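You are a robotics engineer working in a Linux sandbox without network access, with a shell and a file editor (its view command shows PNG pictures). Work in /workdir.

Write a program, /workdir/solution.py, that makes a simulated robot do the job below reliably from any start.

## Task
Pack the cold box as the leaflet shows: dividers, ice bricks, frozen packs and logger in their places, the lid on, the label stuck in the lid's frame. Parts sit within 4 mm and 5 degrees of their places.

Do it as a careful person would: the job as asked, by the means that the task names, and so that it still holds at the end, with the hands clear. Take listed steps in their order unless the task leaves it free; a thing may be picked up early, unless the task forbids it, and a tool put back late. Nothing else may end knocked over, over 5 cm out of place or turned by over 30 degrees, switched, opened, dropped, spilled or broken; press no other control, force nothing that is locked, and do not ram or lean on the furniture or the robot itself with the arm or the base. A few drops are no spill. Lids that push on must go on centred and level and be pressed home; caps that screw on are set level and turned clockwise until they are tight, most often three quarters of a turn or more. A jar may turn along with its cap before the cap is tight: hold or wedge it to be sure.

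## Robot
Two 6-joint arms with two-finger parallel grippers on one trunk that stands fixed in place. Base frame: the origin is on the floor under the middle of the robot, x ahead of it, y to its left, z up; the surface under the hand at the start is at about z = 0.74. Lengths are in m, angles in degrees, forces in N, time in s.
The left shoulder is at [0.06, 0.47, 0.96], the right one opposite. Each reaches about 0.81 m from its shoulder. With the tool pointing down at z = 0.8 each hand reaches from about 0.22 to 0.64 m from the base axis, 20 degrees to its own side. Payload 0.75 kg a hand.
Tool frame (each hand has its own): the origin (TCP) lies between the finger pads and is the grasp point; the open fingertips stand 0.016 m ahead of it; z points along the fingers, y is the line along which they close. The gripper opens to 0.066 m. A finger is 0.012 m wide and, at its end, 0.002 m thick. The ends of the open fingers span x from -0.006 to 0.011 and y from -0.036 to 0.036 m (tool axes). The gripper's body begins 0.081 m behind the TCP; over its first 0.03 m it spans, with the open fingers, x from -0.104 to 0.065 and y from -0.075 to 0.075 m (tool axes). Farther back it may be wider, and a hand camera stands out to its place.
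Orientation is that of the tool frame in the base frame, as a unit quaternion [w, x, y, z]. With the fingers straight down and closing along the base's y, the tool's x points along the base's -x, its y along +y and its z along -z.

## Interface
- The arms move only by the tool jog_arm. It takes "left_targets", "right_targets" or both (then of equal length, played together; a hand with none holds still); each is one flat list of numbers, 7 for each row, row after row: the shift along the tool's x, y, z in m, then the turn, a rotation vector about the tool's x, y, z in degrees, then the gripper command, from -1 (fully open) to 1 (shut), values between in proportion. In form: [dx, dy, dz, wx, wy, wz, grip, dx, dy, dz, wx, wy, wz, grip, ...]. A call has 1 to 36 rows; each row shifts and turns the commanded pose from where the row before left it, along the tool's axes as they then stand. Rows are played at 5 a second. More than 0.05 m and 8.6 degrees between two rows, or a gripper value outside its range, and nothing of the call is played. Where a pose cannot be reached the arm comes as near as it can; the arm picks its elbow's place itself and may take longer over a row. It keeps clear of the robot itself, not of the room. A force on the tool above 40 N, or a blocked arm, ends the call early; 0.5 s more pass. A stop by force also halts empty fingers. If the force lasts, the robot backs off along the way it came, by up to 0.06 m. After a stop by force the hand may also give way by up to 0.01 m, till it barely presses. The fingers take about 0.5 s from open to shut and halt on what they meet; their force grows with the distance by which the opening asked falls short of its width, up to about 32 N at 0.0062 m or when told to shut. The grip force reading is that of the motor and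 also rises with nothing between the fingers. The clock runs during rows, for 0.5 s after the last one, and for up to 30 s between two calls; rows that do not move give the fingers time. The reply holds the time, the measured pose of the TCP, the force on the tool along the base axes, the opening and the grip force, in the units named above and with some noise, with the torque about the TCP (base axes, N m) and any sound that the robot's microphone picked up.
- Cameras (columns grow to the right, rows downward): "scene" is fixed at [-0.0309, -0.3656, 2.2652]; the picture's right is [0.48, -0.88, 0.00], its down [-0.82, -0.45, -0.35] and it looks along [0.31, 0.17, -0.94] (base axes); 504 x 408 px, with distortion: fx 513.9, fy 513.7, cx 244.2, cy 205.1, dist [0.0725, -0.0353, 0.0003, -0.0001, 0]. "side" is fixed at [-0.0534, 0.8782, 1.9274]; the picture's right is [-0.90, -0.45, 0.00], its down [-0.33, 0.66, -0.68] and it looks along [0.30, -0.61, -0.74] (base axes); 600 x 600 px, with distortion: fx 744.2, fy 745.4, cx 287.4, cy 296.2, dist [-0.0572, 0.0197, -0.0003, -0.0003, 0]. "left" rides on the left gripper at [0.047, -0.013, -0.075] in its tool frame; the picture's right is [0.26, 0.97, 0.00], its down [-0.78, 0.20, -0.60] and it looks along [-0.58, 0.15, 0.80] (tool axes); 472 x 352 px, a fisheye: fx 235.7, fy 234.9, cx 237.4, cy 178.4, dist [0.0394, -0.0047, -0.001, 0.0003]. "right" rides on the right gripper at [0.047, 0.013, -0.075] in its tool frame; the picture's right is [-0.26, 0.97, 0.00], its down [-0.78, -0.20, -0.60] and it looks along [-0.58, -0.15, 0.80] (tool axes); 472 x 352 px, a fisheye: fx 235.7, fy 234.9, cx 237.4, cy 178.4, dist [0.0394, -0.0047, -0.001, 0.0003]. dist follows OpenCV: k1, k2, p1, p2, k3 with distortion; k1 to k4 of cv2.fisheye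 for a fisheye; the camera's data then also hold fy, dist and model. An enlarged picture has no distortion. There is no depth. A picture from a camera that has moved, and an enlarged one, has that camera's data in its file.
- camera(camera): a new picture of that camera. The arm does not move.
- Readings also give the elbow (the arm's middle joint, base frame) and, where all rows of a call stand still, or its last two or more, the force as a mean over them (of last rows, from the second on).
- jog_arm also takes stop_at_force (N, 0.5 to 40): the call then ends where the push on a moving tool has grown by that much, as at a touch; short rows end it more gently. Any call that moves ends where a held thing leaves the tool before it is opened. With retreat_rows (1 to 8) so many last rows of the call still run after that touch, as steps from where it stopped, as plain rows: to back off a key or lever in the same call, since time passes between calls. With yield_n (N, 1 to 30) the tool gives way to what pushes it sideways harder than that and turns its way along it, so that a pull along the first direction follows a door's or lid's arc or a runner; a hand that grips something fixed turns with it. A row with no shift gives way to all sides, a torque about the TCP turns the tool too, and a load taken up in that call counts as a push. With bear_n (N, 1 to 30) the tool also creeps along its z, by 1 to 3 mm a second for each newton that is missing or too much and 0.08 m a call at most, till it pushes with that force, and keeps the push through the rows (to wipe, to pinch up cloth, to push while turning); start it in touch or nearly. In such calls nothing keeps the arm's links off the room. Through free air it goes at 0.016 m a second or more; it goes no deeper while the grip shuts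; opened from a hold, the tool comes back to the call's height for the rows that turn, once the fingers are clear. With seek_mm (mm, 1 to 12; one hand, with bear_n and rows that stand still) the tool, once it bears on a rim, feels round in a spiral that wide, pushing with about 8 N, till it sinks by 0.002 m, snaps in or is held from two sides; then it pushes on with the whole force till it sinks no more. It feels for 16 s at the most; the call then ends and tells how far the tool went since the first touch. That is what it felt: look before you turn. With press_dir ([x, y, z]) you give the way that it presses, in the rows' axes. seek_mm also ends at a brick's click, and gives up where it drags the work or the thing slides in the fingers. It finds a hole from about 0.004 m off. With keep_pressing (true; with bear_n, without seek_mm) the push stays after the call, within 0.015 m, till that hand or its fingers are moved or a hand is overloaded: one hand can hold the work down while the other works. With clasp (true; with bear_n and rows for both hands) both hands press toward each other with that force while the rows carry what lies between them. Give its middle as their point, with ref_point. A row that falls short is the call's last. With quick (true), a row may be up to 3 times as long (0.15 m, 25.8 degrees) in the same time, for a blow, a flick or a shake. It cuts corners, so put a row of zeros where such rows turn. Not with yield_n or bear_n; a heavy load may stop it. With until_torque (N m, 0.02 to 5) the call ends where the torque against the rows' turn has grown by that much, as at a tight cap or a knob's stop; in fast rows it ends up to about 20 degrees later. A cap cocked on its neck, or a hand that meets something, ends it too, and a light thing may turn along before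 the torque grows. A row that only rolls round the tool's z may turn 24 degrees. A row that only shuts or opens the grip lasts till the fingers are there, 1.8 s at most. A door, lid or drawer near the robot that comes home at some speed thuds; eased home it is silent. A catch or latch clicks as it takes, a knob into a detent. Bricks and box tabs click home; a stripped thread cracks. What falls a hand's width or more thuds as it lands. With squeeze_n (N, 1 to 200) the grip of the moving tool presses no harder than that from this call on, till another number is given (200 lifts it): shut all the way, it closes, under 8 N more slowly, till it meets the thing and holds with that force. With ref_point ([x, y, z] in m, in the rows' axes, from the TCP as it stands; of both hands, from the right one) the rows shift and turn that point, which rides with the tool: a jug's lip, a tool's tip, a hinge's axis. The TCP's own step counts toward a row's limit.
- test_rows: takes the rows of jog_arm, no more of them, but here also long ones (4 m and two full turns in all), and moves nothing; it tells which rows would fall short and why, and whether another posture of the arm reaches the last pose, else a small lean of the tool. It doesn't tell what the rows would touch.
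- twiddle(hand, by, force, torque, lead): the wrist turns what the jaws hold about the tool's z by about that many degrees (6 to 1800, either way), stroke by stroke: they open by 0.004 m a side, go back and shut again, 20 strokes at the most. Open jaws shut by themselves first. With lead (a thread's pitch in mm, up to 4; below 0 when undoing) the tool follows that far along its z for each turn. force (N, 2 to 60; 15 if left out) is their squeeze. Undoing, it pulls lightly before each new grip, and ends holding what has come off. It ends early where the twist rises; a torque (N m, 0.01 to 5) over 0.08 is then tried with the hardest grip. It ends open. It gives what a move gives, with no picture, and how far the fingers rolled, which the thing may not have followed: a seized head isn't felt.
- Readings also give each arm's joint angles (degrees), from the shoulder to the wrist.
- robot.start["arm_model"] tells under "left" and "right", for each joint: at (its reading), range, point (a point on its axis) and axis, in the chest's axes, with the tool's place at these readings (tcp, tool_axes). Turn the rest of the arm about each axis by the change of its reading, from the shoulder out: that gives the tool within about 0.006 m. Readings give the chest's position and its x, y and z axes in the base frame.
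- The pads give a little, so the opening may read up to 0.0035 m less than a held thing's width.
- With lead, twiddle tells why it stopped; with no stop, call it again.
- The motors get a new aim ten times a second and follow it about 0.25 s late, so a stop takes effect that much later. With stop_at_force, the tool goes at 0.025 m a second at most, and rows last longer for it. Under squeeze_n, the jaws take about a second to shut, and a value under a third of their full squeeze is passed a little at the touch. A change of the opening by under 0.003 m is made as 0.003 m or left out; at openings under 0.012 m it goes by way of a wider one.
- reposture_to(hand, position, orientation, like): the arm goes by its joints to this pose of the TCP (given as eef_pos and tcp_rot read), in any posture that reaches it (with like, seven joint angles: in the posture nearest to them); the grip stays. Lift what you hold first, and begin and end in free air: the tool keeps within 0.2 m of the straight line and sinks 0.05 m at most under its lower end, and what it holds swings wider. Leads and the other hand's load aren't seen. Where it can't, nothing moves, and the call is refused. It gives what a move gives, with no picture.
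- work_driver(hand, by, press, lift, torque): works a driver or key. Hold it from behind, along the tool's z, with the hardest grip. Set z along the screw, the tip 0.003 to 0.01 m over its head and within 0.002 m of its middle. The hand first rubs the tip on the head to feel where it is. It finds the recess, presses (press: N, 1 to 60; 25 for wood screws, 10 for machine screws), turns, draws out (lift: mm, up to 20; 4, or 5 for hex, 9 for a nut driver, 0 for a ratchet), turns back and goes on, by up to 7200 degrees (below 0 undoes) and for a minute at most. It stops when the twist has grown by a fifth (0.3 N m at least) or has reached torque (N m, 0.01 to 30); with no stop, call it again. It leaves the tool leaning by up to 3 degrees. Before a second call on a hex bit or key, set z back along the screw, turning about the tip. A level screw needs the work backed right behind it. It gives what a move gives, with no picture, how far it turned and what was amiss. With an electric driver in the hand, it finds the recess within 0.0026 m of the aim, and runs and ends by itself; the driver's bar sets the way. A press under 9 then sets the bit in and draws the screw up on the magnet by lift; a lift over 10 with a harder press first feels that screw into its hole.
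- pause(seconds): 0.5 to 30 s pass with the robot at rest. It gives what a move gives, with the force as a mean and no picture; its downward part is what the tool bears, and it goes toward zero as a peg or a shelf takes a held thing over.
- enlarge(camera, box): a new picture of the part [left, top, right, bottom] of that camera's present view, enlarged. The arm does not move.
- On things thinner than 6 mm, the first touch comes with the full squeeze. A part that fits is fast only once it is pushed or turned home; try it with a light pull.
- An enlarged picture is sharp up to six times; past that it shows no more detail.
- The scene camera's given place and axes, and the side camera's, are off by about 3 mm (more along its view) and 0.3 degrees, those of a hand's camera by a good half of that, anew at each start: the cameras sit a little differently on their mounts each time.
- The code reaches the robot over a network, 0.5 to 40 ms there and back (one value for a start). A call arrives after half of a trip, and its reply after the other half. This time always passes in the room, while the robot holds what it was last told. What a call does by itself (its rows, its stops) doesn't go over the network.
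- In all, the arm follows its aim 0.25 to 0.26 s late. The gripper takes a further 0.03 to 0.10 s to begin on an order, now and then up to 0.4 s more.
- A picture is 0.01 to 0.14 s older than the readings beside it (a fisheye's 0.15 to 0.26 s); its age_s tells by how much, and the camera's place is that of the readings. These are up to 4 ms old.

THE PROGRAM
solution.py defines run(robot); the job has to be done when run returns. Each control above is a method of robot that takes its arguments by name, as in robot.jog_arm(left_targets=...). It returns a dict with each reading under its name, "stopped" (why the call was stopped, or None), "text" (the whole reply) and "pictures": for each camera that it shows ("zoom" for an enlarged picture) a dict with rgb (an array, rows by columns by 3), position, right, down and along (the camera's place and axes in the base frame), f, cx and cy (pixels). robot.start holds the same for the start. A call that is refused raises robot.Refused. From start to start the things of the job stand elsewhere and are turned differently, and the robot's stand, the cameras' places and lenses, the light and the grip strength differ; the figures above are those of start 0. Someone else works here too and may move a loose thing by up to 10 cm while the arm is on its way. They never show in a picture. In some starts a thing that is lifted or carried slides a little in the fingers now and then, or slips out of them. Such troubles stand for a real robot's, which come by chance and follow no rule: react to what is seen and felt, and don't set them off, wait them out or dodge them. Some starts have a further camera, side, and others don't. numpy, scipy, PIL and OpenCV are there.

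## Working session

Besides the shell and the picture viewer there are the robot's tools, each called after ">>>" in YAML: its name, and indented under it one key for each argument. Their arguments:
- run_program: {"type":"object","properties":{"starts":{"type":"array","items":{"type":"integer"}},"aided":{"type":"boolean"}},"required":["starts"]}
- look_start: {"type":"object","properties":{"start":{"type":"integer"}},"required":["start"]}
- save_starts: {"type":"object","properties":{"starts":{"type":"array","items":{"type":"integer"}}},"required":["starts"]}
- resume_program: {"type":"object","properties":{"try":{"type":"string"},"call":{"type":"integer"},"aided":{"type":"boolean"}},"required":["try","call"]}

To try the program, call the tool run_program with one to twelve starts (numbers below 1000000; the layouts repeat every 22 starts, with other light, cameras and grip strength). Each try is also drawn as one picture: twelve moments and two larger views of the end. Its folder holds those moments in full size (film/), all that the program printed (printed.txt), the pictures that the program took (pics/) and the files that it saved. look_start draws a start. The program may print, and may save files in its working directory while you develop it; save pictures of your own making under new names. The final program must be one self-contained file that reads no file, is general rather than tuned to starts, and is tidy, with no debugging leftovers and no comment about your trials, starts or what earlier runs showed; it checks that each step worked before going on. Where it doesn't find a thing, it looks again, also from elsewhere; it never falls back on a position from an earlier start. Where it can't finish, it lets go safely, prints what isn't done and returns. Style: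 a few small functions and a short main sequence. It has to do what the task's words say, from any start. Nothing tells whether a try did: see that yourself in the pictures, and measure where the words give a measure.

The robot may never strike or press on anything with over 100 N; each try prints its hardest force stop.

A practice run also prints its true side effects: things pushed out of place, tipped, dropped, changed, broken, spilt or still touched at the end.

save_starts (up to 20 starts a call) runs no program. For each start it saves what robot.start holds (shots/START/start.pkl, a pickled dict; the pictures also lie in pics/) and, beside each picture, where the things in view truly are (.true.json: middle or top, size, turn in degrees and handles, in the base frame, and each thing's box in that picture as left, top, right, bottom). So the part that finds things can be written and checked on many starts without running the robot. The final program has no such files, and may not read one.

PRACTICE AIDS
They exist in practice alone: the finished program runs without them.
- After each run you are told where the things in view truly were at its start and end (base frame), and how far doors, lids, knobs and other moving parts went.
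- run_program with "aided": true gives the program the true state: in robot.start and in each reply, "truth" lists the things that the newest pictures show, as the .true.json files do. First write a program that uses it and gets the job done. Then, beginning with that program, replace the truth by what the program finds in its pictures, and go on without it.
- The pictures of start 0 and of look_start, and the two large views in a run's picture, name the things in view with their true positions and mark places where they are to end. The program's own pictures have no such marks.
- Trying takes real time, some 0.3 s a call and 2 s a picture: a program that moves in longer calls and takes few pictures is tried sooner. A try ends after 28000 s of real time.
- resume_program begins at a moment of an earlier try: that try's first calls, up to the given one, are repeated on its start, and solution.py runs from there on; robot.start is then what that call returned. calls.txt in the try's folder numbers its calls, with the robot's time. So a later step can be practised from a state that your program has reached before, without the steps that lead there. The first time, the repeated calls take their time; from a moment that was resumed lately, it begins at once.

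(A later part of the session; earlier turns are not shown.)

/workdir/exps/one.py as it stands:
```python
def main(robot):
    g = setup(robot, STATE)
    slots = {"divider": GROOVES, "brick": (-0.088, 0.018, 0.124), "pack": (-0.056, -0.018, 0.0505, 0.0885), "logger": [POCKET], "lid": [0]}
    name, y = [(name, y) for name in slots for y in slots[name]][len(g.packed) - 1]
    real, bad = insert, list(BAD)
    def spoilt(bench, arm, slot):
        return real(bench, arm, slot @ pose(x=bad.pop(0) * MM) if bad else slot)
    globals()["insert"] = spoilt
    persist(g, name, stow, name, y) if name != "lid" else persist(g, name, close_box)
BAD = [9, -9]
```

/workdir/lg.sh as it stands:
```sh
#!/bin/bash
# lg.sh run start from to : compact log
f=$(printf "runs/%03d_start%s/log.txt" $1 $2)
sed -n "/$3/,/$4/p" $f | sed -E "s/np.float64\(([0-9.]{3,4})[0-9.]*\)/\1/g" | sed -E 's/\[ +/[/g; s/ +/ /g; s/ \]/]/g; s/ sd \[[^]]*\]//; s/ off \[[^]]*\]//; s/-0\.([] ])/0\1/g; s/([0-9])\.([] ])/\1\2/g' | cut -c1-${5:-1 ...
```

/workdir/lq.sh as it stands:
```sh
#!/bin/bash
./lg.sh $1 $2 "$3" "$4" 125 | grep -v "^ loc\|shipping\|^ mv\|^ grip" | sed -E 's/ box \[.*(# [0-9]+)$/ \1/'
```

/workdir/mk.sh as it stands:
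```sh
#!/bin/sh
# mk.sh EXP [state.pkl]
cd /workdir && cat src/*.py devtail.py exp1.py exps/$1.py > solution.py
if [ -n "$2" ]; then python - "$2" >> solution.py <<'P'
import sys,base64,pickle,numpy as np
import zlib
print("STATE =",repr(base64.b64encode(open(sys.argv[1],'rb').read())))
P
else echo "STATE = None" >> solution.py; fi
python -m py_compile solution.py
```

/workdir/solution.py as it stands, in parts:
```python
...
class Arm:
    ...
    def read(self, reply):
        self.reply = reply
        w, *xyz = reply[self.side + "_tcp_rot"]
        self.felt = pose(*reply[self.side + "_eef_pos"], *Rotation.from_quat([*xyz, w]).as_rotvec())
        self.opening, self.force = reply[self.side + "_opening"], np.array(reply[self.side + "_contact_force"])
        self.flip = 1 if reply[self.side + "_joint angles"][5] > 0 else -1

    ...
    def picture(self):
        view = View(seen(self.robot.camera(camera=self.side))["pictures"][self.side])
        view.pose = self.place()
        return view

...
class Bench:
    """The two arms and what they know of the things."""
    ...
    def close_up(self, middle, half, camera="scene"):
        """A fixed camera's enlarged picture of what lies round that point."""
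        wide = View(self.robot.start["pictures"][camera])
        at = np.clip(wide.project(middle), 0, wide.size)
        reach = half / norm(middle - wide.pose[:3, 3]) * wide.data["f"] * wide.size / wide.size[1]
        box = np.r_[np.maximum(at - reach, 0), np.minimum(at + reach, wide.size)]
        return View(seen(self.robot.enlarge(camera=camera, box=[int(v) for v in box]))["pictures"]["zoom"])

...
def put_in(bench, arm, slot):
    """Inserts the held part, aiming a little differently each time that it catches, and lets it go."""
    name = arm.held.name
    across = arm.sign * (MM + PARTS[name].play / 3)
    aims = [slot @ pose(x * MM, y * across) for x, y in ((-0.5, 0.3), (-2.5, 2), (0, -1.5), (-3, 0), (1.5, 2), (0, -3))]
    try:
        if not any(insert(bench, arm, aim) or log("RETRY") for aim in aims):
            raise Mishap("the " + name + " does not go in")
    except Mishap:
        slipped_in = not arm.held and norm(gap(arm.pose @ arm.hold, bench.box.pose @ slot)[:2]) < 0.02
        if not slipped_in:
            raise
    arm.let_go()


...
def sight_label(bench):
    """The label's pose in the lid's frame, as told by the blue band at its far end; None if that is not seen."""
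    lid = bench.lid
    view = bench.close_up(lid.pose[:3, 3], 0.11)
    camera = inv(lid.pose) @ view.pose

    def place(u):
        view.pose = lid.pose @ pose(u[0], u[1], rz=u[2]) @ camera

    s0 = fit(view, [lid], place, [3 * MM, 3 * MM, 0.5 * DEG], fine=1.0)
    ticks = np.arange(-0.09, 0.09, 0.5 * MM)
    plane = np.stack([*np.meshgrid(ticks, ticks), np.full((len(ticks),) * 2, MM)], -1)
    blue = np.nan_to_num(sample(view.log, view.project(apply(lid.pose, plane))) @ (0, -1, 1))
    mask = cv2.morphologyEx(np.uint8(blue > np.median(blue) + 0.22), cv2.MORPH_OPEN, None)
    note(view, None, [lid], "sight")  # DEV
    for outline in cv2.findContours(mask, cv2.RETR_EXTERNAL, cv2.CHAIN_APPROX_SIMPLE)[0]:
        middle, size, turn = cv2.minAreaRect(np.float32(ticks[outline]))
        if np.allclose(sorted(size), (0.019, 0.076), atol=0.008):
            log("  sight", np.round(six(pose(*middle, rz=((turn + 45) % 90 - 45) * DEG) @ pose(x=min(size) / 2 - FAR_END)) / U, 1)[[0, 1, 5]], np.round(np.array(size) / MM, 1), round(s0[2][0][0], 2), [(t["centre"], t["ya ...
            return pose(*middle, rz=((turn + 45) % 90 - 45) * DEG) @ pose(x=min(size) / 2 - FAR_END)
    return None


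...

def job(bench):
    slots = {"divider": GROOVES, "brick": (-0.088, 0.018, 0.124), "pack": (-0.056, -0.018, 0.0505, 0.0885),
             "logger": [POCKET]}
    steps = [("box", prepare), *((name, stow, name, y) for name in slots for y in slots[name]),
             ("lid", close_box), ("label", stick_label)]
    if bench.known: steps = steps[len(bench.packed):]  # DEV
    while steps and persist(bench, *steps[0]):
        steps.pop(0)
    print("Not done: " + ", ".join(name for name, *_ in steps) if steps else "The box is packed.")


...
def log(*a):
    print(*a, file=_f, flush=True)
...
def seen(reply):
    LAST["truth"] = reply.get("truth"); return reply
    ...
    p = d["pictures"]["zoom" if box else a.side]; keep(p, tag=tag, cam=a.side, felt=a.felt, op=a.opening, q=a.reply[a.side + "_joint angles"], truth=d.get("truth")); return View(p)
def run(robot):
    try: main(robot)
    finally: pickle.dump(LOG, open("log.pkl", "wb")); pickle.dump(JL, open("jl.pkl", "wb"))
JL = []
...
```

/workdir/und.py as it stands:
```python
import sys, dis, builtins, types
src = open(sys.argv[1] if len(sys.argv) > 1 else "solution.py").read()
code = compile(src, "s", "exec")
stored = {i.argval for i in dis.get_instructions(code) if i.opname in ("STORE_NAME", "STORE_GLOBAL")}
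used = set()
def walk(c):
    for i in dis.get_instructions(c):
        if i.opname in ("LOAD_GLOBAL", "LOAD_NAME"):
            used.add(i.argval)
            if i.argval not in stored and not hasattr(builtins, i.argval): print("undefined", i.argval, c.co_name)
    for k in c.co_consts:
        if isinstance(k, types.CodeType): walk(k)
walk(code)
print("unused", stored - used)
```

>>> resume_program:
  try: "029_start42"
  call: 259
  aided: true

```text
start 42: the program ran to its end; ended at 667 s after 52 calls; force stops 0; side effects: none; picture: runs/035_start42/film.png
truly, at the start (base frame, m): card divider middle [0.406, -0.227, 0.799], turned -93.0 degrees; card divider middle [0.404, -0.267, 0.799], turned -93.0 degrees; card divider middle [0.402, -0.307, 0.799], turned -93.0 degrees; card divider middle [0.401, -0.346, 0.799], turned -93.0 degrees; card divider middle [0.399, -0.386, 0.799], turned -93.0 degrees; card divider middle [0.397, -0.426, 0.799], turned -93.0 degrees; ice brick middle [0.604, 0.326, 0.805], turned -77.0 degrees; ice brick middle [0.618, 0.269, 0.805], turned -77.0 degrees; ice brick middle [0.631, 0.213, 0.805], turned -77.0 degrees; frozen portion pack middle [0.399, 0.416, 0.808], turned -87.0 degrees; frozen portion pack middle [0.398, 0.352, 0.808], turned -87.0 degrees; frozen portion pack middle [0.397, 0.288, 0.808], turned -87.0 degrees; frozen portion pack middle [0.397, 0.224, 0.808], turned -87.0 degrees; temperature logger middle [0.631, -0.229, 0.782], turned -62.0 degrees; cold box lid middle [0.65, -0.02, 0.765], turned -93.0 degrees; shipping label middle [0.606, -0.446, 0.815], turned -55.0 degrees
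truly, at the end (base frame, m): card divider middle [0.41, -0.087, 0.818], turned -90.0 degrees; card divider middle [0.412, 0.095, 0.818], turned -90.0 degrees; card divider middle [0.411, 0.056, 0.818], turned -90.0 degrees; card divider middle [0.41, 0.018, 0.818], turned -90.0 degrees; card divider middle [0.411, -0.011, 0.818], turned -90.0 degrees; card divider middle [0.411, -0.049, 0.818], turned -90.0 degrees; ice brick middle [0.411, 0.005, 0.824], turned -90.0 degrees; ice brick middle [0.413, 0.111, 0.824], turned -90.0 degrees; ice brick middle [0.409, -0.102, 0.824], turned -90.0 degrees; frozen portion pack middle [0.399, 0.414, 0.808], turned -88.0 degrees; frozen portion pack middle [0.398, 0.35, 0.808], turned -88.0 degrees; frozen portion pack middle [0.414, -0.028, 0.827], turned 89.0 degrees; frozen portion pack middle [0.413, -0.068, 0.827], turned -86.0 degrees; temperature logger middle [0.631, -0.229, 0.782], turned -62.0 degrees; cold box lid middle [0.65, -0.02, 0.765], turned -93.0 degrees; shipping label middle [0.606, -0.446, 0.815], turned -55.0 degrees
```

```bash
cd /workdir && ./lq.sh 35 42 "##" "ZZZ" | head -90
```

```text
## pack -0.018
 plan -0.107 left 1 [25 0 -0.118 0.003 0.008 0.01]
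 see l 0.3 [0.6 -0.9 0.2 -0.3 0 0.2] # 0
 TRUE [0.397, 0.287, 0.808] -88.0 90 [0.744, 0.872] est-true [-0.2 -3.8 0.2] rot [-0.3 0 -0.4]
 in hand [-0.901 0 0.013 0 0.18 0]
 lower 0.03 lean 7.3 foot [-0.2 -1.2 27.5 -7 0.3 0]
 lower 0.02 lean 6.2 foot [1 0.2 12 -5.9 0.2 -0.1]
 see r 0.63 [-0.3 -0.2 0.2 -0.2 -1 0] # 1
 see l 0.19 [-1.3 0.1 -0.6 -0.1 -1 -1.1] # 2
 TRUE [0.423, -0.023, 0.983] -87.0 87 [0.918, 1.048] est-true [-0.5 -0.8 -1.3] rot [-5.7 -0.9 -1]
 lower 0.004 lean 5.2 foot [0.1 0.5 7.3 -5.1 -0.3 -0.2]
 lower -0.018 lean 3.2 foot [0.7 -1.4 -20.2 -3.1 -0.1 0.4]
 see r 0.23 [2.3 0 -0.1 0 -4.1 -0.1] # 3
 see l 0.14 [2.7 -0.5 0.2 -0.2 -4.1 0.2] # 4
 TRUE [0.431, -0.028, 0.952] 2.0 90 [0.867, 1.036] est-true [-4.1 -1.8 -3.9] rot [-3.2 -4.2 0.5]
EVENT wider look
 seek -40 0.28 45.0 [-13.9 0.3 3.3 -0.7 -33.9 -0.1]
 seek -32 0.33 55.0 [-11.9 0.3 2.3 -0.6 -27.3 0]
 seek -24 0.65 108.0 [-10.3 0.3 -0.5 -0.9 -19.2 0.1]
 seek -16 0.65 108.0 [-9.8 0.3 -0.3 -1 -18.8 0.1]
 seek -8 0.64 106.0 [-8.8 0.3 -0.1 -1 -18 0.2]
 seek 0 0.29 49.0 [-1 0 -6.6 0 3 0]
 seek 8 0.22 37.0 [4.8 0.1 -5.3 -0.2 9.1 0]
 seek 16 0.27 43.0 [8.9 -0.1 -0.3 0.4 17.7 0]
 seek 24 0.38 61.0 [15 0 -17.2 0.1 25.6 0.1]
 seek 32 0.39 62.0 [15.4 0 -17.6 0.2 26.2 0.1]
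 seek 40 0.23 35.0 [16.9 0 -11.5 -0.1 39.9 0]
 see r 0.67 [0 0 -0.1 0 -0.1 0] # 5
 see l 0.14 [0.1 -0.4 0.4 -0.4 0 -0.3] # 6
 TRUE [0.431, -0.028, 0.951] 2.0 90 [0.867, 1.036] est-true [-0.5 -2.4 0.2] rot [-4.4 -19 0.5]
RETRY
EVENT straighten -19.8
 lower 0.03 lean 5.8 foot [0.5 -0.3 31.5 -5.7 0.1 0.4]
 lower 0.02 lean 4.8 foot [0.9 0.9 15.3 -4.4 0.3 0]
 see r 0.7 [1.2 -0.1 -2.3 -0.1 -0.6 0.1] # 7
 see l 0.18 [1 -0.1 -2.6 -0.3 -0.6 -0.5] # 8
 TRUE [0.403, -0.019, 0.982] 137.0 91 [0.917, 1.047] est-true [-0.5 -3.6 0] rot [-4.7 -0.2 -0.3]
 lower 0.004 lean 3.7 foot [-1.7 2.2 2 -3.3 0.2 0.1]
 lower -0.018 lean 1.8 foot [1.2 -1.1 -14.7 -2.2 -0.4 0.2]
 see r 0.29 [0.5 0.1 0 0.1 -0.6 0] # 9
 see l 0.17 [0.3 0 0.1 -0.2 -1.1 -0.8] # 10
 TRUE [0.392, -0.024, 0.954] 172.0 92 [0.872, 1.035] est-true [9.2 -2.4 0.3] rot [-2.3 -1.3 -0.5]
EVENT wider look
 seek -40 0.18 30.0 [-16.4 0 -2.9 0 -42.1 0]
 seek -32 0.26 44.0 [-9.8 0 -7.1 0 -29.2 0]
 seek -24 0.24 39.0 [-8.3 -0.1 5.3 0.3 -22.6 0]
 seek -16 0.25 42.0 [-3.5 0 -5.4 0 -13.5 0]
 seek -8 0.27 45.0 [-4.6 -0.1 4.2 0.1 -9.4 0]
 seek 0 0.3 49.0 [2.7 -0.3 0 0.7 0.7 0]
 seek 8 0.59 94.0 [5.8 0.3 -1.6 -0.9 12.9 0.1]
 seek 16 0.6 96.0 [6.4 0.3 -1.9 -0.9 13.4 0.1]
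 seek 24 0.6 95.0 [7.1 0.4 -2.1 -1 14 0.1]
 seek 32 0.2 31.0 [10.8 0 -11.1 0 31.1 0.1]
 seek 40 0.22 31.0 [18.3 0 7.7 0.1 42.1 0]
 see r 0.62 [-0.3 0 0.2 0 -0.1 0] # 11
 see l 0.25 [0.4 0.1 0.6 0 0.1 0.1] # 12
 TRUE [0.392, -0.024, 0.954] 172.0 92 [0.872, 1.035] est-true [-0.5 -2.9 0.6] rot [-3 13.1 0.2]
RETRY
EVENT straighten 12.9
 lower 0.03 lean 9.0 foot [0.6 0.5 32 -8.9 -0.3 -0.2]
 lower 0.02 lean 8.0 foot [-0.4 -0.3 18.5 -7.7 -0.1 -0.2]
 see r 0.58 [-1.1 0 -3.6 0.1 -0.1 0] # 13
 see l 0.24 [-2 -0.1 -4.3 0.3 -0.7 0.9] # 14
 TRUE [0.411, -0.022, 0.981] 127.0 91 [0.916, 1.046] est-true [-1 -5.9 2.2] rot [-7.5 -0.6 0.8]
 lower 0.004 lean 6.5 foot [-0.5 -1.6 3 -6.4 -0.1 0.1]
 lower -0.018 lean 4.5 foot [-0.6 2.1 -21 -4.1 0.3 0.5]
 see r 0.63 [-0.3 0.1 0 0.2 -0.8 0] # 15
 see l 0.27 [-0.6 0.2 -0.4 0.3 -0.9 0.2] # 16
 TRUE [0.412, -0.023, 0.945] 94.0 94 [0.88, 1.011] est-true [-1.3 -4.1 1.8] rot [-3.8 -0.6 0.7]
 lower -0.028 lean 5.5 foot [-3.1 -0.2 -29.7 -5.3 0.1 -0.4]
 lower -0.05 lean 2.5 foot [-0.3 -2.8 -53.8 -2.4 0 -0.2]
 see r 0.55 [0.5 -0.1 -0.1 0 -0.2 -0.1] # 17
 see l 0.29 [0.1 0.2 0 0.1 -0.6 0.1] # 18
 TRUE [0.413, -0.032, 0.914] 89.0 95 [0.849, 0.979] est-true [-1.6 -3.2 0.9] rot [-2.4 -0.7 -0.2]
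 lower -0.075 lean 1.0 foot [-2.8 -1.8 -79.2 -0.8 0.2 0.2]
 lower -0.099 lean 0.0 foot [0.3 0.3 -101.4 0.1 -0.2 0.4]
 lower -0.124 lean 0.0 foot [2.5 0.9 -116.8 -0.2 -0.4 0.6]
 in hand [-2.703 0.264 -6.175 -1.865 -1.961 -0.542]
 see r 0.74 [0.3 0.2 8.2 -0.1 0.1 -0.1] # 19
 see l 0.42 [0.4 0.9 7.8 0.5 -0.1 -0.9] # 20
 TRUE [0.414, -0.028, 0.827] 89.0 90 [0.763, 0.891] est-true [-2.6 -2.2 7.8] rot [0.5 -0.1 -0.9]
 SEAT pack [0.74 0.42] [0.4 0.9 7.8 0.5 -0.1 -0.9]
SAVE pack2 665.8
```

```bash
cd /workdir && sed -i 's/^BAD = .*/BAD = []/' exps/one.py && cat > fin.py <<'E'
"""Builds the final solution from src/."""
import glob, re, sys
text = "".join(open(f).read() for f in sorted(glob.glob("src/*.py")))
text = "".join(l for l in text.splitlines(True) if not l.rstrip().endswith("# DEV"))
for a, b in [(' or log("RETRY")', ""), ("s0 = fit", "fit"),
             ("seen(self.robot.camera(camera=self.side))", "self.robot.camera(camera=self.side)"),
             ("seen(self.robot.enlarge(camera=camera, box=[int(v) for v in box]))", "self.robot.enlarge(camera=camera, box=[int(v) for v in box])"),
             ("def job(bench):\n", "def run(robot):\n    bench = Bench(robot)\n")]:
    assert text.count(a) == 1, a
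    text = text.replace(a, b)
text = open("doc.txt").read() + text
open(sys.argv[1] if len(sys.argv) > 1 else "solution.py", "w").write(text)
E
cat > doc.txt <<'E'
"""Packs the cold box: dividers, ice bricks, frozen packs and logger, then the lid and its label.

The things are found by fitting their edges to the pictures. While one hand carries a part, the other hand's
camera watches it, and both cameras take their bearings from the box, since the arms' readings are not exact.
"""
E
python fin.py final.py && python und.py final.py; wc final.py; awk 'length>130' final.py | wc -l; ./mk.sh all2
```

```text
unused {'run', '__doc__'}
 1219  7974 58576 final.py
4
```

>>> run_program:
  starts: [60,63,64,70,66,62,57,49,50,51,52,53]
  aided: true

```text
start 60: the program ran to its end; ended at 1102 s after 485 calls; force stops 0; side effects: none; picture: runs/036_start60/film.png
truly, at the start (base frame, m): card divider middle [0.356, -0.229, 0.799], turned -80.0 degrees; card divider middle [0.363, -0.269, 0.799], turned -80.0 degrees; card divider middle [0.37, -0.308, 0.799], turned -80.0 degrees; card divider middle [0.378, -0.348, 0.799], turned -80.0 degrees; card divider middle [0.385, -0.387, 0.799], turned -80.0 degrees; card divider middle [0.392, -0.426, 0.799], turned -80.0 degrees; ice brick middle [0.643, 0.317, 0.805], turned -104.0 degrees; ice brick middle [0.629, 0.261, 0.805], turned -104.0 degrees; ice brick middle [0.615, 0.204, 0.805], turned -104.0 degrees; frozen portion pack middle [0.368, 0.442, 0.808], turned -88.0 degrees; frozen portion pack middle [0.366, 0.378, 0.808], turned -88.0 degrees; frozen portion pack middle [0.364, 0.314, 0.808], turned -88.0 degrees; frozen portion pack middle [0.362, 0.25, 0.808], turned -88.0 degrees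; temperature logger middle [0.588, -0.211, 0.782], turned -96.0 degrees; cold box lid middle [0.646, -0.012, 0.765], turned -90.0 degrees; shipping label middle [0.548, -0.395, 0.815], turned -87.0 degrees
truly, at the end (base frame, m): card divider middle [0.412, 0.094, 0.818], turned -90.0 degrees; card divider middle [0.41, 0.056, 0.818], turned -90.0 degrees; card divider middle [0.41, 0.017, 0.818], turned -90.0 degrees; card divider middle [0.411, -0.013, 0.818], turned -90.0 degrees; card divider middle [0.409, -0.089, 0.818], turned -90.0 degrees; card divider middle [0.412, -0.05, 0.818], turned -90.0 degrees; ice brick middle [0.414, 0.002, 0.824], turned -90.0 degrees; ice brick middle [0.413, 0.109, 0.824], turned -90.0 degrees; ice brick middle [0.412, -0.103, 0.824], turned -90.0 degrees; frozen portion pack middle [0.41, -0.067, 0.827], turned -88.0 degrees; frozen portion pack middle [0.409, 0.077, 0.827], turned -88.0 degrees; frozen portion pack middle [0.41, 0.039, 0.827], turned -88.0 degrees; frozen portion pack middle [0.412, -0.031, 0.827], turned -88.0 degrees; temperature logger middle [0.41, -0.134, 0.845], turned -91.0 degrees; cold box lid middle [0.41, -0.017, 0.92], turned -90.0 degrees; shipping label middle [0.412, -0.017, 0.926], turned -90.0 degrees
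The box is packed.

start 63: the program ran to its end; ended at 971 s after 451 calls; force stops 0; side effects: none; picture: runs/036_start63/film.png
truly, at the start (base frame, m): card divider middle [0.412, -0.216, 0.799], turned -91.0 degrees; card divider middle [0.412, -0.256, 0.799], turned -91.0 degrees; card divider middle [0.411, -0.296, 0.799], turned -91.0 degrees; card divider middle [0.411, -0.336, 0.799], turned -91.0 degrees; card divider middle [0.41, -0.376, 0.799], turned -91.0 degrees; card divider middle [0.41, -0.416, 0.799], turned -91.0 degrees; ice brick middle [0.677, 0.31, 0.805], turned -127.0 degrees; ice brick middle [0.642, 0.264, 0.805], turned -127.0 degrees; ice brick middle [0.607, 0.217, 0.805], turned -127.0 degrees; frozen portion pack middle [0.403, 0.391, 0.808], turned -89.0 degrees; frozen portion pack middle [0.4, 0.327, 0.808], turned -89.0 degrees; frozen portion pack middle [0.397, 0.263, 0.808], turned -89.0 degrees; frozen portion pack middle [0.395, 0.199, 0.808], turned -89.0 degrees; temperature logger middle [0.577, -0.209, 0.782], turned -81.0 degrees; cold box lid middle [0.651, -0.015, 0.765], turned -90.0 degrees; shipping label middle [0.572, -0.371, 0.815], turned -83.0 degrees
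truly, at the end (base frame, m): card divider middle [0.41, -0.088, 0.818], turned -90.0 degrees; card divider middle [0.409, 0.092, 0.818], turned -90.0 degrees; card divider middle [0.412, 0.056, 0.818], turned -90.0 degrees; card divider middle [0.41, 0.017, 0.818], turned -90.0 degrees; card divider middle [0.412, -0.051, 0.818], turned -90.0 degrees; card divider middle [0.41, -0.013, 0.818], turned -90.0 degrees; ice brick middle [0.412, -0.103, 0.824], turned -90.0 degrees; ice brick middle [0.412, 0.004, 0.824], turned -90.0 degrees; ice brick middle [0.409, 0.109, 0.824], turned -90.0 degrees; frozen portion pack middle [0.409, -0.071, 0.827], turned -79.0 degrees; frozen portion pack middle [0.409, -0.032, 0.827], turned -79.0 degrees; frozen portion pack middle [0.409, 0.037, 0.827], turned -87.0 degrees; frozen portion pack middle [0.411, 0.074, 0.827], turned -86.0 degrees; temperature logger middle [0.41, -0.136, 0.845], turned -90.0 degrees; cold box lid middle [0.412, -0.017, 0.92], turned -90.0 degrees; shipping label middle [0.414, -0.017, 0.925], turned -89.0 degrees
The box is packed.

start 64: the program ran to its end; ended at 1062 s after 470 calls; force stops 0; side effects: none; picture: runs/036_start64/film.png
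truly, at the start (base frame, m): card divider middle [0.406, -0.227, 0.799], turned -93.0 degrees; card divider middle [0.404, -0.267, 0.799], turned -93.0 degrees; card divider middle [0.402, -0.307, 0.799], turned -93.0 degrees; card divider middle [0.401, -0.346, 0.799], turned -93.0 degrees; card divider middle [0.399, -0.386, 0.799], turned -93.0 degrees; card divider middle [0.397, -0.426, 0.799], turned -93.0 degrees; ice brick middle [0.604, 0.326, 0.805], turned -77.0 degrees; ice brick middle [0.618, 0.269, 0.805], turned -77.0 degrees; ice brick middle [0.631, 0.213, 0.805], turned -77.0 degrees; frozen portion pack middle [0.399, 0.416, 0.808], turned -87.0 degrees; frozen portion pack middle [0.398, 0.352, 0.808], turned -87.0 degrees; frozen portion pack middle [0.397, 0.288, 0.808], turned -87.0 degrees; frozen portion pack middle [0.397, 0.224, 0.808], turned -87.0 degrees; temperature logger middle [0.631, -0.229, 0.782], turned -62.0 degrees; cold box lid middle [0.65, -0.02, 0.765], turned -93.0 degrees; shipping label middle [0.606, -0.446, 0.815], turned -55.0 degrees
truly, at the end (base frame, m): card divider middle [0.41, -0.089, 0.818], turned -90.0 degrees; card divider middle [0.41, 0.093, 0.818], turned -90.0 degrees; card divider middle [0.41, 0.055, 0.818], turned -90.0 degrees; card divider middle [0.41, 0.017, 0.818], turned -90.0 degrees; card divider middle [0.41, -0.013, 0.818], turned -90.0 degrees; card divider middle [0.411, -0.051, 0.818], turned -90.0 degrees; ice brick middle [0.41, 0.004, 0.824], turned -90.0 degrees; ice brick middle [0.412, 0.11, 0.824], turned -90.0 degrees; ice brick middle [0.408, -0.103, 0.824], turned -90.0 degrees; frozen portion pack middle [0.41, 0.077, 0.827], turned -87.0 degrees; frozen portion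 pack middle [0.413, 0.038, 0.827], turned -86.0 degrees; frozen portion pack middle [0.412, -0.032, 0.827], turned -88.0 degrees; frozen portion pack middle [0.411, -0.07, 0.827], turned -87.0 degrees; temperature logger middle [0.411, -0.136, 0.845], turned -91.0 degrees; cold box lid middle [0.412, -0.017, 0.92], turned -90.0 degrees; shipping label middle [0.412, -0.017, 0.925], turned -90.0 degrees
The box is packed.

start 70: the program ran to its end; ended at 1006 s after 450 calls; force stops 0; side effects: none; picture: runs/036_start70/film.png
truly, at the start (base frame, m): card divider middle [0.393, -0.265, 0.799], turned -92.0 degrees; card divider middle [0.391, -0.305, 0.799], turned -92.0 degrees; card divider middle [0.389, -0.345, 0.799], turned -92.0 degrees; card divider middle [0.388, -0.385, 0.799], turned -92.0 degrees; card divider middle [0.386, -0.425, 0.799], turned -92.0 degrees; card divider middle [0.385, -0.465, 0.799], turned -92.0 degrees; ice brick middle [0.66, 0.323, 0.805], turned -91.0 degrees; ice brick middle [0.659, 0.265, 0.805], turned -91.0 degrees; ice brick middle [0.658, 0.207, 0.805], turned -91.0 degrees; frozen portion pack middle [0.438, 0.404, 0.808], turned -74.0 degrees; frozen portion pack middle [0.452, 0.342, 0.808], turned -74.0 degrees; frozen portion pack middle [0.465, 0.279, 0.808], turned -74.0 degrees; frozen portion pack middle [0.479, 0.217, 0.808], turned -74.0 degrees; temperature logger middle [0.636, -0.233, 0.782], turned -98.0 degrees; cold box lid middle [0.64, -0.004, 0.765], turned -90.0 degrees; shipping label middle [0.59, -0.414, 0.815], turned -113.0 degrees
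truly, at the end (base frame, m): card divider middle [0.411, 0.095, 0.818], turned -90.0 degrees; card divider middle [0.41, 0.056, 0.818], turned -90.0 degrees; card divider middle [0.41, 0.018, 0.818], turned -90.0 degrees; card divider middle [0.411, -0.049, 0.818], turned -90.0 degrees; card divider middle [0.41, -0.087, 0.818], turned -90.0 degrees; card divider middle [0.41, -0.012, 0.818], turned -90.0 degrees; ice brick middle [0.413, 0.004, 0.824], turned -90.0 degrees; ice brick middle [0.411, 0.111, 0.824], turned -90.0 degrees; ice brick middle [0.412, -0.1, 0.824], turned -90.0 degrees; frozen portion pack middle [0.41, -0.069, 0.827], turned -91.0 degrees; frozen portion pack middle [0.41, -0.031, 0.827], turned -91.0 degrees; frozen portion pack middle [0.409, 0.076, 0.827], turned -90.0 degrees; frozen portion pack middle [0.411, 0.038, 0.827], turned -88.0 degrees; temperature logger middle [0.411, -0.135, 0.845], turned -90.0 degrees; cold box lid middle [0.409, -0.016, 0.92], turned -90.0 degrees; shipping label middle [0.41, -0.016, 0.926], turned -90.0 degrees
The box is packed.

start 66: the program ran to its end; ended at 1271 s after 551 calls; force stops 0; side effects: none; picture: runs/036_start66/film.png
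truly, at the start (base frame, m): card divider middle [0.36, -0.284, 0.799], turned -84.0 degrees; card divider middle [0.364, -0.324, 0.799], turned -84.0 degrees; card divider middle [0.368, -0.364, 0.799], turned -84.0 degrees; card divider middle [0.372, -0.404, 0.799], turned -84.0 degrees; card divider middle [0.377, -0.443, 0.799], turned -84.0 degrees; card divider middle [0.381, -0.483, 0.799], turned -84.0 degrees; ice brick middle [0.571, 0.321, 0.805], turned -86.0 degrees; ice brick middle [0.575, 0.263, 0.805], turned -86.0 degrees; ice brick middle [0.579, 0.205, 0.805], turned -86.0 degrees; frozen portion pack middle [0.345, 0.434, 0.808], turned -69.0 degrees; frozen portion pack middle [0.364, 0.372, 0.808], turned -69.0 degrees; frozen portion pack middle [0.383, 0.311, 0.808], turned -69.0 degrees; frozen portion pack middle [0.402, 0.25, 0.808], turned -69.0 degrees; temperature logger middle [0.597, -0.278, 0.782], turned -83.0 degrees; cold box lid middle [0.655, -0.019, 0.765], turned -86.0 degrees; shipping label middle [0.566, -0.388, 0.815], turned -84.0 degrees
truly, at the end (base frame, m): card divider middle [0.411, 0.094, 0.818], turned -90.0 degrees; card divider middle [0.411, 0.056, 0.818], turned -90.0 degrees; card divider middle [0.409, -0.013, 0.818], turned -90.0 degrees; card divider middle [0.411, -0.088, 0.818], turned -90.0 degrees; card divider middle [0.41, -0.05, 0.818], turned -90.0 degrees; card divider middle [0.41, 0.018, 0.818], turned -90.0 degrees; ice brick middle [0.411, -0.103, 0.824], turned -90.0 degrees; ice brick middle [0.409, 0.11, 0.824], turned -90.0 degrees; ice brick middle [0.41, 0.003, 0.824], turned -90.0 degrees; frozen portion pack middle [0.409, 0.077, 0.827], turned -87.0 degrees; frozen portion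 pack middle [0.41, 0.037, 0.827], turned -81.0 degrees; frozen portion pack middle [0.412, -0.031, 0.827], turned -86.0 degrees; frozen portion pack middle [0.41, -0.07, 0.827], turned -87.0 degrees; temperature logger middle [0.409, -0.135, 0.845], turned -90.0 degrees; cold box lid middle [0.409, -0.016, 0.92], turned -90.0 degrees; shipping label middle [0.409, -0.017, 0.925], turned -89.0 degrees
Trouble: the right arm was stopped
The box is packed.

start 62: the program ran to its end; ended at 941 s after 437 calls; force stops 0; side effects: none; picture: runs/036_start62/film.png
truly, at the start (base frame, m): card divider middle [0.355, -0.22, 0.799], turned -94.0 degrees; card divider middle [0.352, -0.26, 0.799], turned -94.0 degrees; card divider middle [0.349, -0.3, 0.799], turned -94.0 degrees; card divider middle [0.346, -0.34, 0.799], turned -94.0 degrees; card divider middle [0.343, -0.38, 0.799], turned -94.0 degrees; card divider middle [0.34, -0.42, 0.799], turned -94.0 degrees; ice brick middle [0.609, 0.341, 0.805], turned -82.0 degrees; ice brick middle [0.617, 0.283, 0.805], turned -82.0 degrees; ice brick middle [0.625, 0.226, 0.805], turned -82.0 degrees; frozen portion pack middle [0.418, 0.439, 0.808], turned -99.0 degrees; frozen portion pack middle [0.404, 0.377, 0.808], turned -99.0 degrees; frozen portion pack middle [0.39, 0.314, 0.808], turned -99.0 degrees; frozen portion pack middle [0.376, 0.252, 0.808], turned -99.0 degrees; temperature logger middle [0.603, -0.202, 0.782], turned -65.0 degrees; cold box lid middle [0.645, 0.019, 0.765], turned -92.0 degrees; shipping label middle [0.549, -0.345, 0.815], turned -100.0 degrees
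truly, at the end (base frame, m): card divider middle [0.41, 0.056, 0.818], turned -90.0 degrees; card divider middle [0.409, 0.017, 0.818], turned -90.0 degrees; card divider middle [0.411, -0.013, 0.818], turned -90.0 degrees; card divider middle [0.41, -0.05, 0.818], turned -90.0 degrees; card divider middle [0.411, -0.089, 0.818], turned -90.0 degrees; ice brick middle [0.409, 0.11, 0.824], turned -90.0 degrees; ice brick middle [0.413, 0.003, 0.824], turned -90.0 degrees; ice brick middle [0.411, -0.102, 0.824], turned -90.0 degrees; frozen portion pack middle [0.409, 0.077, 0.827], turned -86.0 degrees; frozen portion pack middle [0.409, 0.039, 0.827], turned -86.0 degrees; frozen portion pack middle [0.41, -0.033, 0.827], turned -87.0 degrees; frozen portion pack middle [0.408, -0.07, 0.827], turned -84.0 degrees; temperature logger middle [0.41, -0.135, 0.845], turned -91.0 degrees; cold box lid middle [0.409, -0.016, 0.92], turned -90.0 degrees; shipping label middle [0.411, -0.017, 0.925], turned -91.0 degrees; cold box middle [0.41, -0.015, 0.823], turned -90.0 degrees
The box is packed.

start 57: the program ran to its end; ended at 1015 s after 469 calls; force stops 0; side effects: none; picture: runs/036_start57/film.png
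truly, at the start (base frame, m): card divider middle [0.44, -0.244, 0.799], turned -105.0 degrees; card divider middle [0.429, -0.283, 0.799], turned -105.0 degrees; card divider middle [0.419, -0.322, 0.799], turned -105.0 degrees; card divider middle [0.409, -0.36, 0.799], turned -105.0 degrees; card divider middle [0.399, -0.399, 0.799], turned -105.0 degrees; card divider middle [0.388, -0.438, 0.799], turned -105.0 degrees; ice brick middle [0.602, 0.365, 0.805], turned -104.0 degrees; ice brick middle [0.588, 0.309, 0.805], turned -104.0 degrees; ice brick middle [0.574, 0.253, 0.805], turned -104.0 degrees; frozen portion pack middle [0.378, 0.401, 0.808], turned -87.0 degrees; frozen portion pack middle [0.377, 0.337, 0.808], turned -87.0 degrees; frozen portion pack middle [0.377, 0.273, 0.808], turned -87.0 degrees; frozen portion pack middle [0.376, 0.209, 0.808], turned -87.0 degrees; temperature logger middle [0.571, -0.231, 0.782], turned -78.0 degrees; cold box lid middle [0.656, 0.02, 0.765], turned -91.0 degrees; shipping label middle [0.611, -0.358, 0.815], turned -81.0 degrees
truly, at the end (base frame, m): card divider middle [0.409, 0.056, 0.818], turned -90.0 degrees; card divider middle [0.41, 0.094, 0.818], turned -90.0 degrees; card divider middle [0.41, -0.05, 0.818], turned -90.0 degrees; card divider middle [0.41, -0.088, 0.818], turned -90.0 degrees; card divider middle [0.409, -0.012, 0.818], turned -90.0 degrees; ice brick middle [0.412, 0.002, 0.824], turned -90.0 degrees; ice brick middle [0.412, 0.111, 0.824], turned -90.0 degrees; ice brick middle [0.412, -0.102, 0.824], turned -90.0 degrees; frozen portion pack middle [0.411, 0.077, 0.827], turned -90.0 degrees; frozen portion pack middle [0.408, 0.039, 0.827], turned -88.0 degrees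; frozen portion pack middle [0.413, -0.032, 0.827], turned -90.0 degrees; frozen portion pack middle [0.408, -0.067, 0.827], turned -88.0 degrees; temperature logger middle [0.411, -0.136, 0.845], turned -90.0 degrees; cold box lid middle [0.409, -0.016, 0.92], turned -90.0 degrees; shipping label middle [0.409, -0.015, 0.925], turned -90.0 degrees; cold box middle [0.41, -0.015, 0.823], turned -90.0 degrees
Trouble: the pack slipped out
The box is packed.

start 49: the program ran to its end; ended at 986 s after 452 calls; force stops 0; side effects: none; picture: runs/036_start49/film.png
truly, at the start (base frame, m): card divider middle [0.346, -0.239, 0.799], turned -74.0 degrees; card divider middle [0.357, -0.277, 0.799], turned -74.0 degrees; card divider middle [0.368, -0.315, 0.799], turned -74.0 degrees; card divider middle [0.379, -0.354, 0.799], turned -74.0 degrees; card divider middle [0.391, -0.392, 0.799], turned -74.0 degrees; card divider middle [0.402, -0.431, 0.799], turned -74.0 degrees; ice brick middle [0.591, 0.364, 0.805], turned -88.0 degrees; ice brick middle [0.593, 0.307, 0.805], turned -88.0 degrees; ice brick middle [0.595, 0.249, 0.805], turned -88.0 degrees; frozen portion pack middle [0.405, 0.428, 0.808], turned -94.0 degrees; frozen portion pack middle [0.396, 0.364, 0.808], turned -94.0 degrees; frozen portion pack middle [0.388, 0.301, 0.808], turned -94.0 degrees; frozen portion pack middle [0.379, 0.238, 0.808], turned -94.0 degrees; temperature logger middle [0.597, -0.172, 0.782], turned -88.0 degrees; cold box lid middle [0.647, 0.022, 0.765], turned -88.0 degrees; shipping label middle [0.565, -0.451, 0.815], turned -101.0 degrees
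truly, at the end (base frame, m): card divider middle [0.409, 0.094, 0.818], turned -90.0 degrees; card divider middle [0.411, 0.056, 0.818], turned -90.0 degrees; card divider middle [0.409, -0.089, 0.818], turned -90.0 degrees; card divider middle [0.409, -0.05, 0.818], turned -90.0 degrees; card divider middle [0.409, -0.012, 0.818], turned -90.0 degrees; card divider middle [0.409, 0.017, 0.818], turned -90.0 degrees; ice brick middle [0.413, 0.003, 0.824], turned -90.0 degrees; ice brick middle [0.411, 0.109, 0.824], turned -90.0 degrees; ice brick middle [0.413, -0.103, 0.824], turned -90.0 degrees; frozen portion pack middle [0.409, 0.077, 0.827], turned -89.0 degrees; frozen portion pack middle [0.41, 0.038, 0.827], turned -89.0 degrees; frozen portion pack middle [0.411, -0.029, 0.827], turned -89.0 degrees; frozen portion pack middle [0.41, -0.067, 0.827], turned -89.0 degrees; temperature logger middle [0.41, -0.135, 0.845], turned -90.0 degrees; cold box lid middle [0.409, -0.016, 0.92], turned -90.0 degrees; shipping label middle [0.409, -0.015, 0.925], turned -90.0 degrees
The box is packed.

start 50: the program ran to its end; ended at 964 s after 445 calls; force stops 0; side effects: none; picture: runs/036_start50/film.png
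truly, at the start (base frame, m): card divider middle [0.406, -0.24, 0.799], turned -87.0 degrees; card divider middle [0.408, -0.28, 0.799], turned -87.0 degrees; card divider middle [0.41, -0.32, 0.799], turned -87.0 degrees; card divider middle [0.412, -0.36, 0.799], turned -87.0 degrees; card divider middle [0.413, -0.4, 0.799], turned -87.0 degrees; card divider middle [0.415, -0.44, 0.799], turned -87.0 degrees; ice brick middle [0.638, 0.32, 0.805], turned -74.0 degrees; ice brick middle [0.653, 0.264, 0.805], turned -74.0 degrees; ice brick middle [0.669, 0.208, 0.805], turned -74.0 degrees; frozen portion pack middle [0.355, 0.414, 0.808], turned -72.0 degrees; frozen portion pack middle [0.372, 0.352, 0.808], turned -72.0 degrees; frozen portion pack middle [0.388, 0.29, 0.808], turned -72.0 degrees; frozen portion pack middle [0.405, 0.228, 0.808], turned -72.0 degrees; temperature logger middle [0.58, -0.217, 0.782], turned -63.0 degrees; cold box lid middle [0.64, -0.02, 0.765], turned -90.0 degrees; shipping label middle [0.615, -0.375, 0.815], turned -77.0 degrees
truly, at the end (base frame, m): card divider middle [0.411, 0.094, 0.818], turned -90.0 degrees; card divider middle [0.41, 0.055, 0.818], turned -90.0 degrees; card divider middle [0.41, 0.018, 0.818], turned -90.0 degrees; card divider middle [0.411, -0.013, 0.818], turned -90.0 degrees; card divider middle [0.409, -0.088, 0.818], turned -90.0 degrees; card divider middle [0.412, -0.05, 0.818], turned -90.0 degrees; ice brick middle [0.412, 0.002, 0.824], turned -90.0 degrees; ice brick middle [0.41, 0.11, 0.824], turned -90.0 degrees; ice brick middle [0.412, -0.101, 0.824], turned -90.0 degrees; frozen portion pack middle [0.41, 0.076, 0.827], turned -87.0 degrees; frozen portion pack middle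 [0.409, 0.037, 0.827], turned -87.0 degrees; frozen portion pack middle [0.413, -0.029, 0.827], turned -88.0 degrees; frozen portion pack middle [0.411, -0.07, 0.827], turned -87.0 degrees; temperature logger middle [0.41, -0.136, 0.845], turned -91.0 degrees; cold box lid middle [0.41, -0.017, 0.92], turned -90.0 degrees; shipping label middle [0.41, -0.016, 0.926], turned -90.0 degrees
The box is packed.

start 51: the program ran to its end; ended at 986 s after 449 calls; force stops 0; side effects: none; picture: runs/036_start51/film.png
truly, at the start (base frame, m): card divider middle [0.377, -0.264, 0.799], turned -96.0 degrees; card divider middle [0.373, -0.304, 0.799], turned -96.0 degrees; card divider middle [0.369, -0.344, 0.799], turned -96.0 degrees; card divider middle [0.365, -0.383, 0.799], turned -96.0 degrees; card divider middle [0.361, -0.423, 0.799], turned -96.0 degrees; card divider middle [0.357, -0.463, 0.799], turned -96.0 degrees; ice brick middle [0.605, 0.321, 0.805], turned -62.0 degrees; ice brick middle [0.632, 0.269, 0.805], turned -62.0 degrees; ice brick middle [0.658, 0.218, 0.805], turned -62.0 degrees; frozen portion pack middle [0.37, 0.407, 0.808], turned -74.0 degrees; frozen portion pack middle [0.384, 0.344, 0.808], turned -74.0 degrees; frozen portion pack middle [0.397, 0.282, 0.808], turned -74.0 degrees; frozen portion pack middle [0.411, 0.219, 0.808], turned -74.0 degrees; temperature logger middle [0.644, -0.225, 0.782], turned -99.0 degrees; cold box lid middle [0.649, -0.015, 0.765], turned -90.0 degrees; shipping label middle [0.586, -0.361, 0.815], turned -98.0 degrees
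truly, at the end (base frame, m): card divider middle [0.41, 0.093, 0.818], turned -90.0 degrees; card divider middle [0.41, 0.056, 0.818], turned -90.0 degrees; card divider middle [0.41, 0.016, 0.818], turned -90.0 degrees; card divider middle [0.411, -0.013, 0.818], turned -90.0 degrees; card divider middle [0.41, -0.051, 0.818], turned -90.0 degrees; card divider middle [0.411, -0.089, 0.818], turned -90.0 degrees; ice brick middle [0.414, 0.002, 0.824], turned -90.0 degrees; ice brick middle [0.411, -0.103, 0.824], turned -90.0 degrees; ice brick middle [0.411, 0.109, 0.824], turned -90.0 degrees; frozen portion pack middle [0.411, 0.075, 0.827], turned -90.0 degrees; frozen portion pack middle [0.413, 0.039, 0.827], turned -89.0 degrees; frozen portion pack middle [0.411, -0.031, 0.827], turned -88.0 degrees; frozen portion pack middle [0.414, -0.069, 0.827], turned -89.0 degrees; temperature logger middle [0.41, -0.135, 0.845], turned -90.0 degrees; cold box lid middle [0.412, -0.017, 0.92], turned -90.0 degrees; shipping label middle [0.414, -0.016, 0.925], turned -90.0 degrees
The box is packed.

start 52: the program ran to its end; ended at 1241 s after 554 calls; force stops 0; side effects: none; picture: runs/036_start52/film.png
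truly, at the start (base frame, m): card divider middle [0.429, -0.271, 0.799], turned -102.0 degrees; card divider middle [0.42, -0.311, 0.799], turned -102.0 degrees; card divider middle [0.412, -0.35, 0.799], turned -102.0 degrees; card divider middle [0.404, -0.389, 0.799], turned -102.0 degrees; card divider middle [0.396, -0.428, 0.799], turned -102.0 degrees; card divider middle [0.388, -0.467, 0.799], turned -102.0 degrees; ice brick middle [0.642, 0.322, 0.805], turned -118.0 degrees; ice brick middle [0.614, 0.271, 0.805], turned -118.0 degrees; ice brick middle [0.587, 0.22, 0.805], turned -118.0 degrees; frozen portion pack middle [0.376, 0.444, 0.808], turned -77.0 degrees; frozen portion pack middle [0.387, 0.381, 0.808], turned -77.0 degrees; frozen portion pack middle [0.397, 0.317, 0.808], turned -77.0 degrees; frozen portion pack middle [0.408, 0.254, 0.808], turned -77.0 degrees; temperature logger middle [0.56, -0.255, 0.782], turned -74.0 degrees; cold box lid middle [0.646, -0.022, 0.765], turned -92.0 degrees; shipping label middle [0.586, -0.419, 0.815], turned -96.0 degrees
truly, at the end (base frame, m): card divider middle [0.409, 0.018, 0.818], turned -90.0 degrees; card divider middle [0.411, 0.093, 0.818], turned -90.0 degrees; card divider middle [0.411, 0.056, 0.818], turned -90.0 degrees; card divider middle [0.409, -0.051, 0.818], turned -90.0 degrees; card divider middle [0.409, -0.088, 0.818], turned -90.0 degrees; card divider middle [0.409, -0.012, 0.818], turned -90.0 degrees; ice brick middle [0.412, -0.102, 0.824], turned -90.0 degrees; ice brick middle [0.413, 0.002, 0.824], turned -90.0 degrees; ice brick middle [0.411, 0.109, 0.824], turned -90.0 degrees; frozen portion pack middle [0.409, 0.076, 0.827], turned -89.0 degrees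; frozen portion pack middle [0.408, 0.039, 0.827], turned -89.0 degrees; frozen portion pack middle [0.413, -0.032, 0.827], turned -91.0 degrees; frozen portion pack middle [0.409, -0.07, 0.827], turned -87.0 degrees; temperature logger middle [0.411, -0.135, 0.845], turned -89.0 degrees; cold box lid middle [0.409, -0.017, 0.92], turned -90.0 degrees; shipping label middle [0.406, -0.012, 0.926], turned -88.0 degrees
Trouble: the label does not lie in the lid's frame
Trouble: the label does not lie in the lid's frame
Trouble: the label does not lie in the lid's frame
Trouble: the label does not lie in the lid's frame
Trouble: the label does not lie in the lid's frame
Not done: label

start 53: the program ran to its end; ended at 892 s after 431 calls; force stops 0; side effects: none; picture: runs/036_start53/film.png
truly, at the start (base frame, m): card divider middle [0.364, -0.231, 0.799], turned -94.0 degrees; card divider middle [0.361, -0.27, 0.799], turned -94.0 degrees; card divider middle [0.358, -0.31, 0.799], turned -94.0 degrees; card divider middle [0.355, -0.35, 0.799], turned -94.0 degrees; card divider middle [0.353, -0.39, 0.799], turned -94.0 degrees; card divider middle [0.35, -0.43, 0.799], turned -94.0 degrees; ice brick middle [0.608, 0.327, 0.805], turned -105.0 degrees; ice brick middle [0.593, 0.271, 0.805], turned -105.0 degrees; ice brick middle [0.579, 0.214, 0.805], turned -105.0 degrees; frozen portion pack middle [0.354, 0.426, 0.808], turned -80.0 degrees; frozen portion pack middle [0.362, 0.362, 0.808], turned -80.0 degrees; frozen portion pack middle [0.369, 0.299, 0.808], turned -80.0 degrees; frozen portion pack middle [0.376, 0.235, 0.808], turned -80.0 degrees; temperature logger middle [0.544, -0.303, 0.782], turned -92.0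 degrees; cold box lid middle [0.651, -0.015, 0.765], turned -90.0 degrees; shipping label middle [0.554, -0.413, 0.815], turned -125.0 degrees
truly, at the end (base frame, m): card divider middle [0.411, 0.095, 0.818], turned -90.0 degrees; card divider middle [0.412, 0.057, 0.818], turned -90.0 degrees; card divider middle [0.41, 0.018, 0.818], turned -90.0 degrees; card divider middle [0.412, -0.011, 0.818], turned -90.0 degrees; card divider middle [0.41, -0.05, 0.818], turned -90.0 degrees; card divider middle [0.409, -0.087, 0.818], turned -90.0 degrees; ice brick middle [0.409, 0.108, 0.824], turned -90.0 degrees; ice brick middle [0.413, 0.004, 0.824], turned -90.0 degrees; ice brick middle [0.411, -0.103, 0.824], turned -90.0 degrees; frozen portion pack middle [0.41, 0.078, 0.827], turned -86.0 degrees; frozen portion pack middle [0.41, 0.039, 0.827], turned -85.0 degrees; frozen portion pack middle [0.41, -0.028, 0.827], turned -86.0 degrees; frozen portion pack middle [0.408, -0.069, 0.827], turned -87.0 degrees; temperature logger middle [0.473, -0.299, 0.765], turned -93.0 degrees; cold box lid middle [0.651, -0.015, 0.765], turned -90.0 degrees; shipping label middle [0.554, -0.413, 0.815], turned -125.0 degrees
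Trouble: the logger slipped out
Trouble: no logger is to be seen
Trouble: no logger is to be seen
Trouble: no logger is to be seen
Trouble: no logger is to be seen
Not done: logger, lid, label
```

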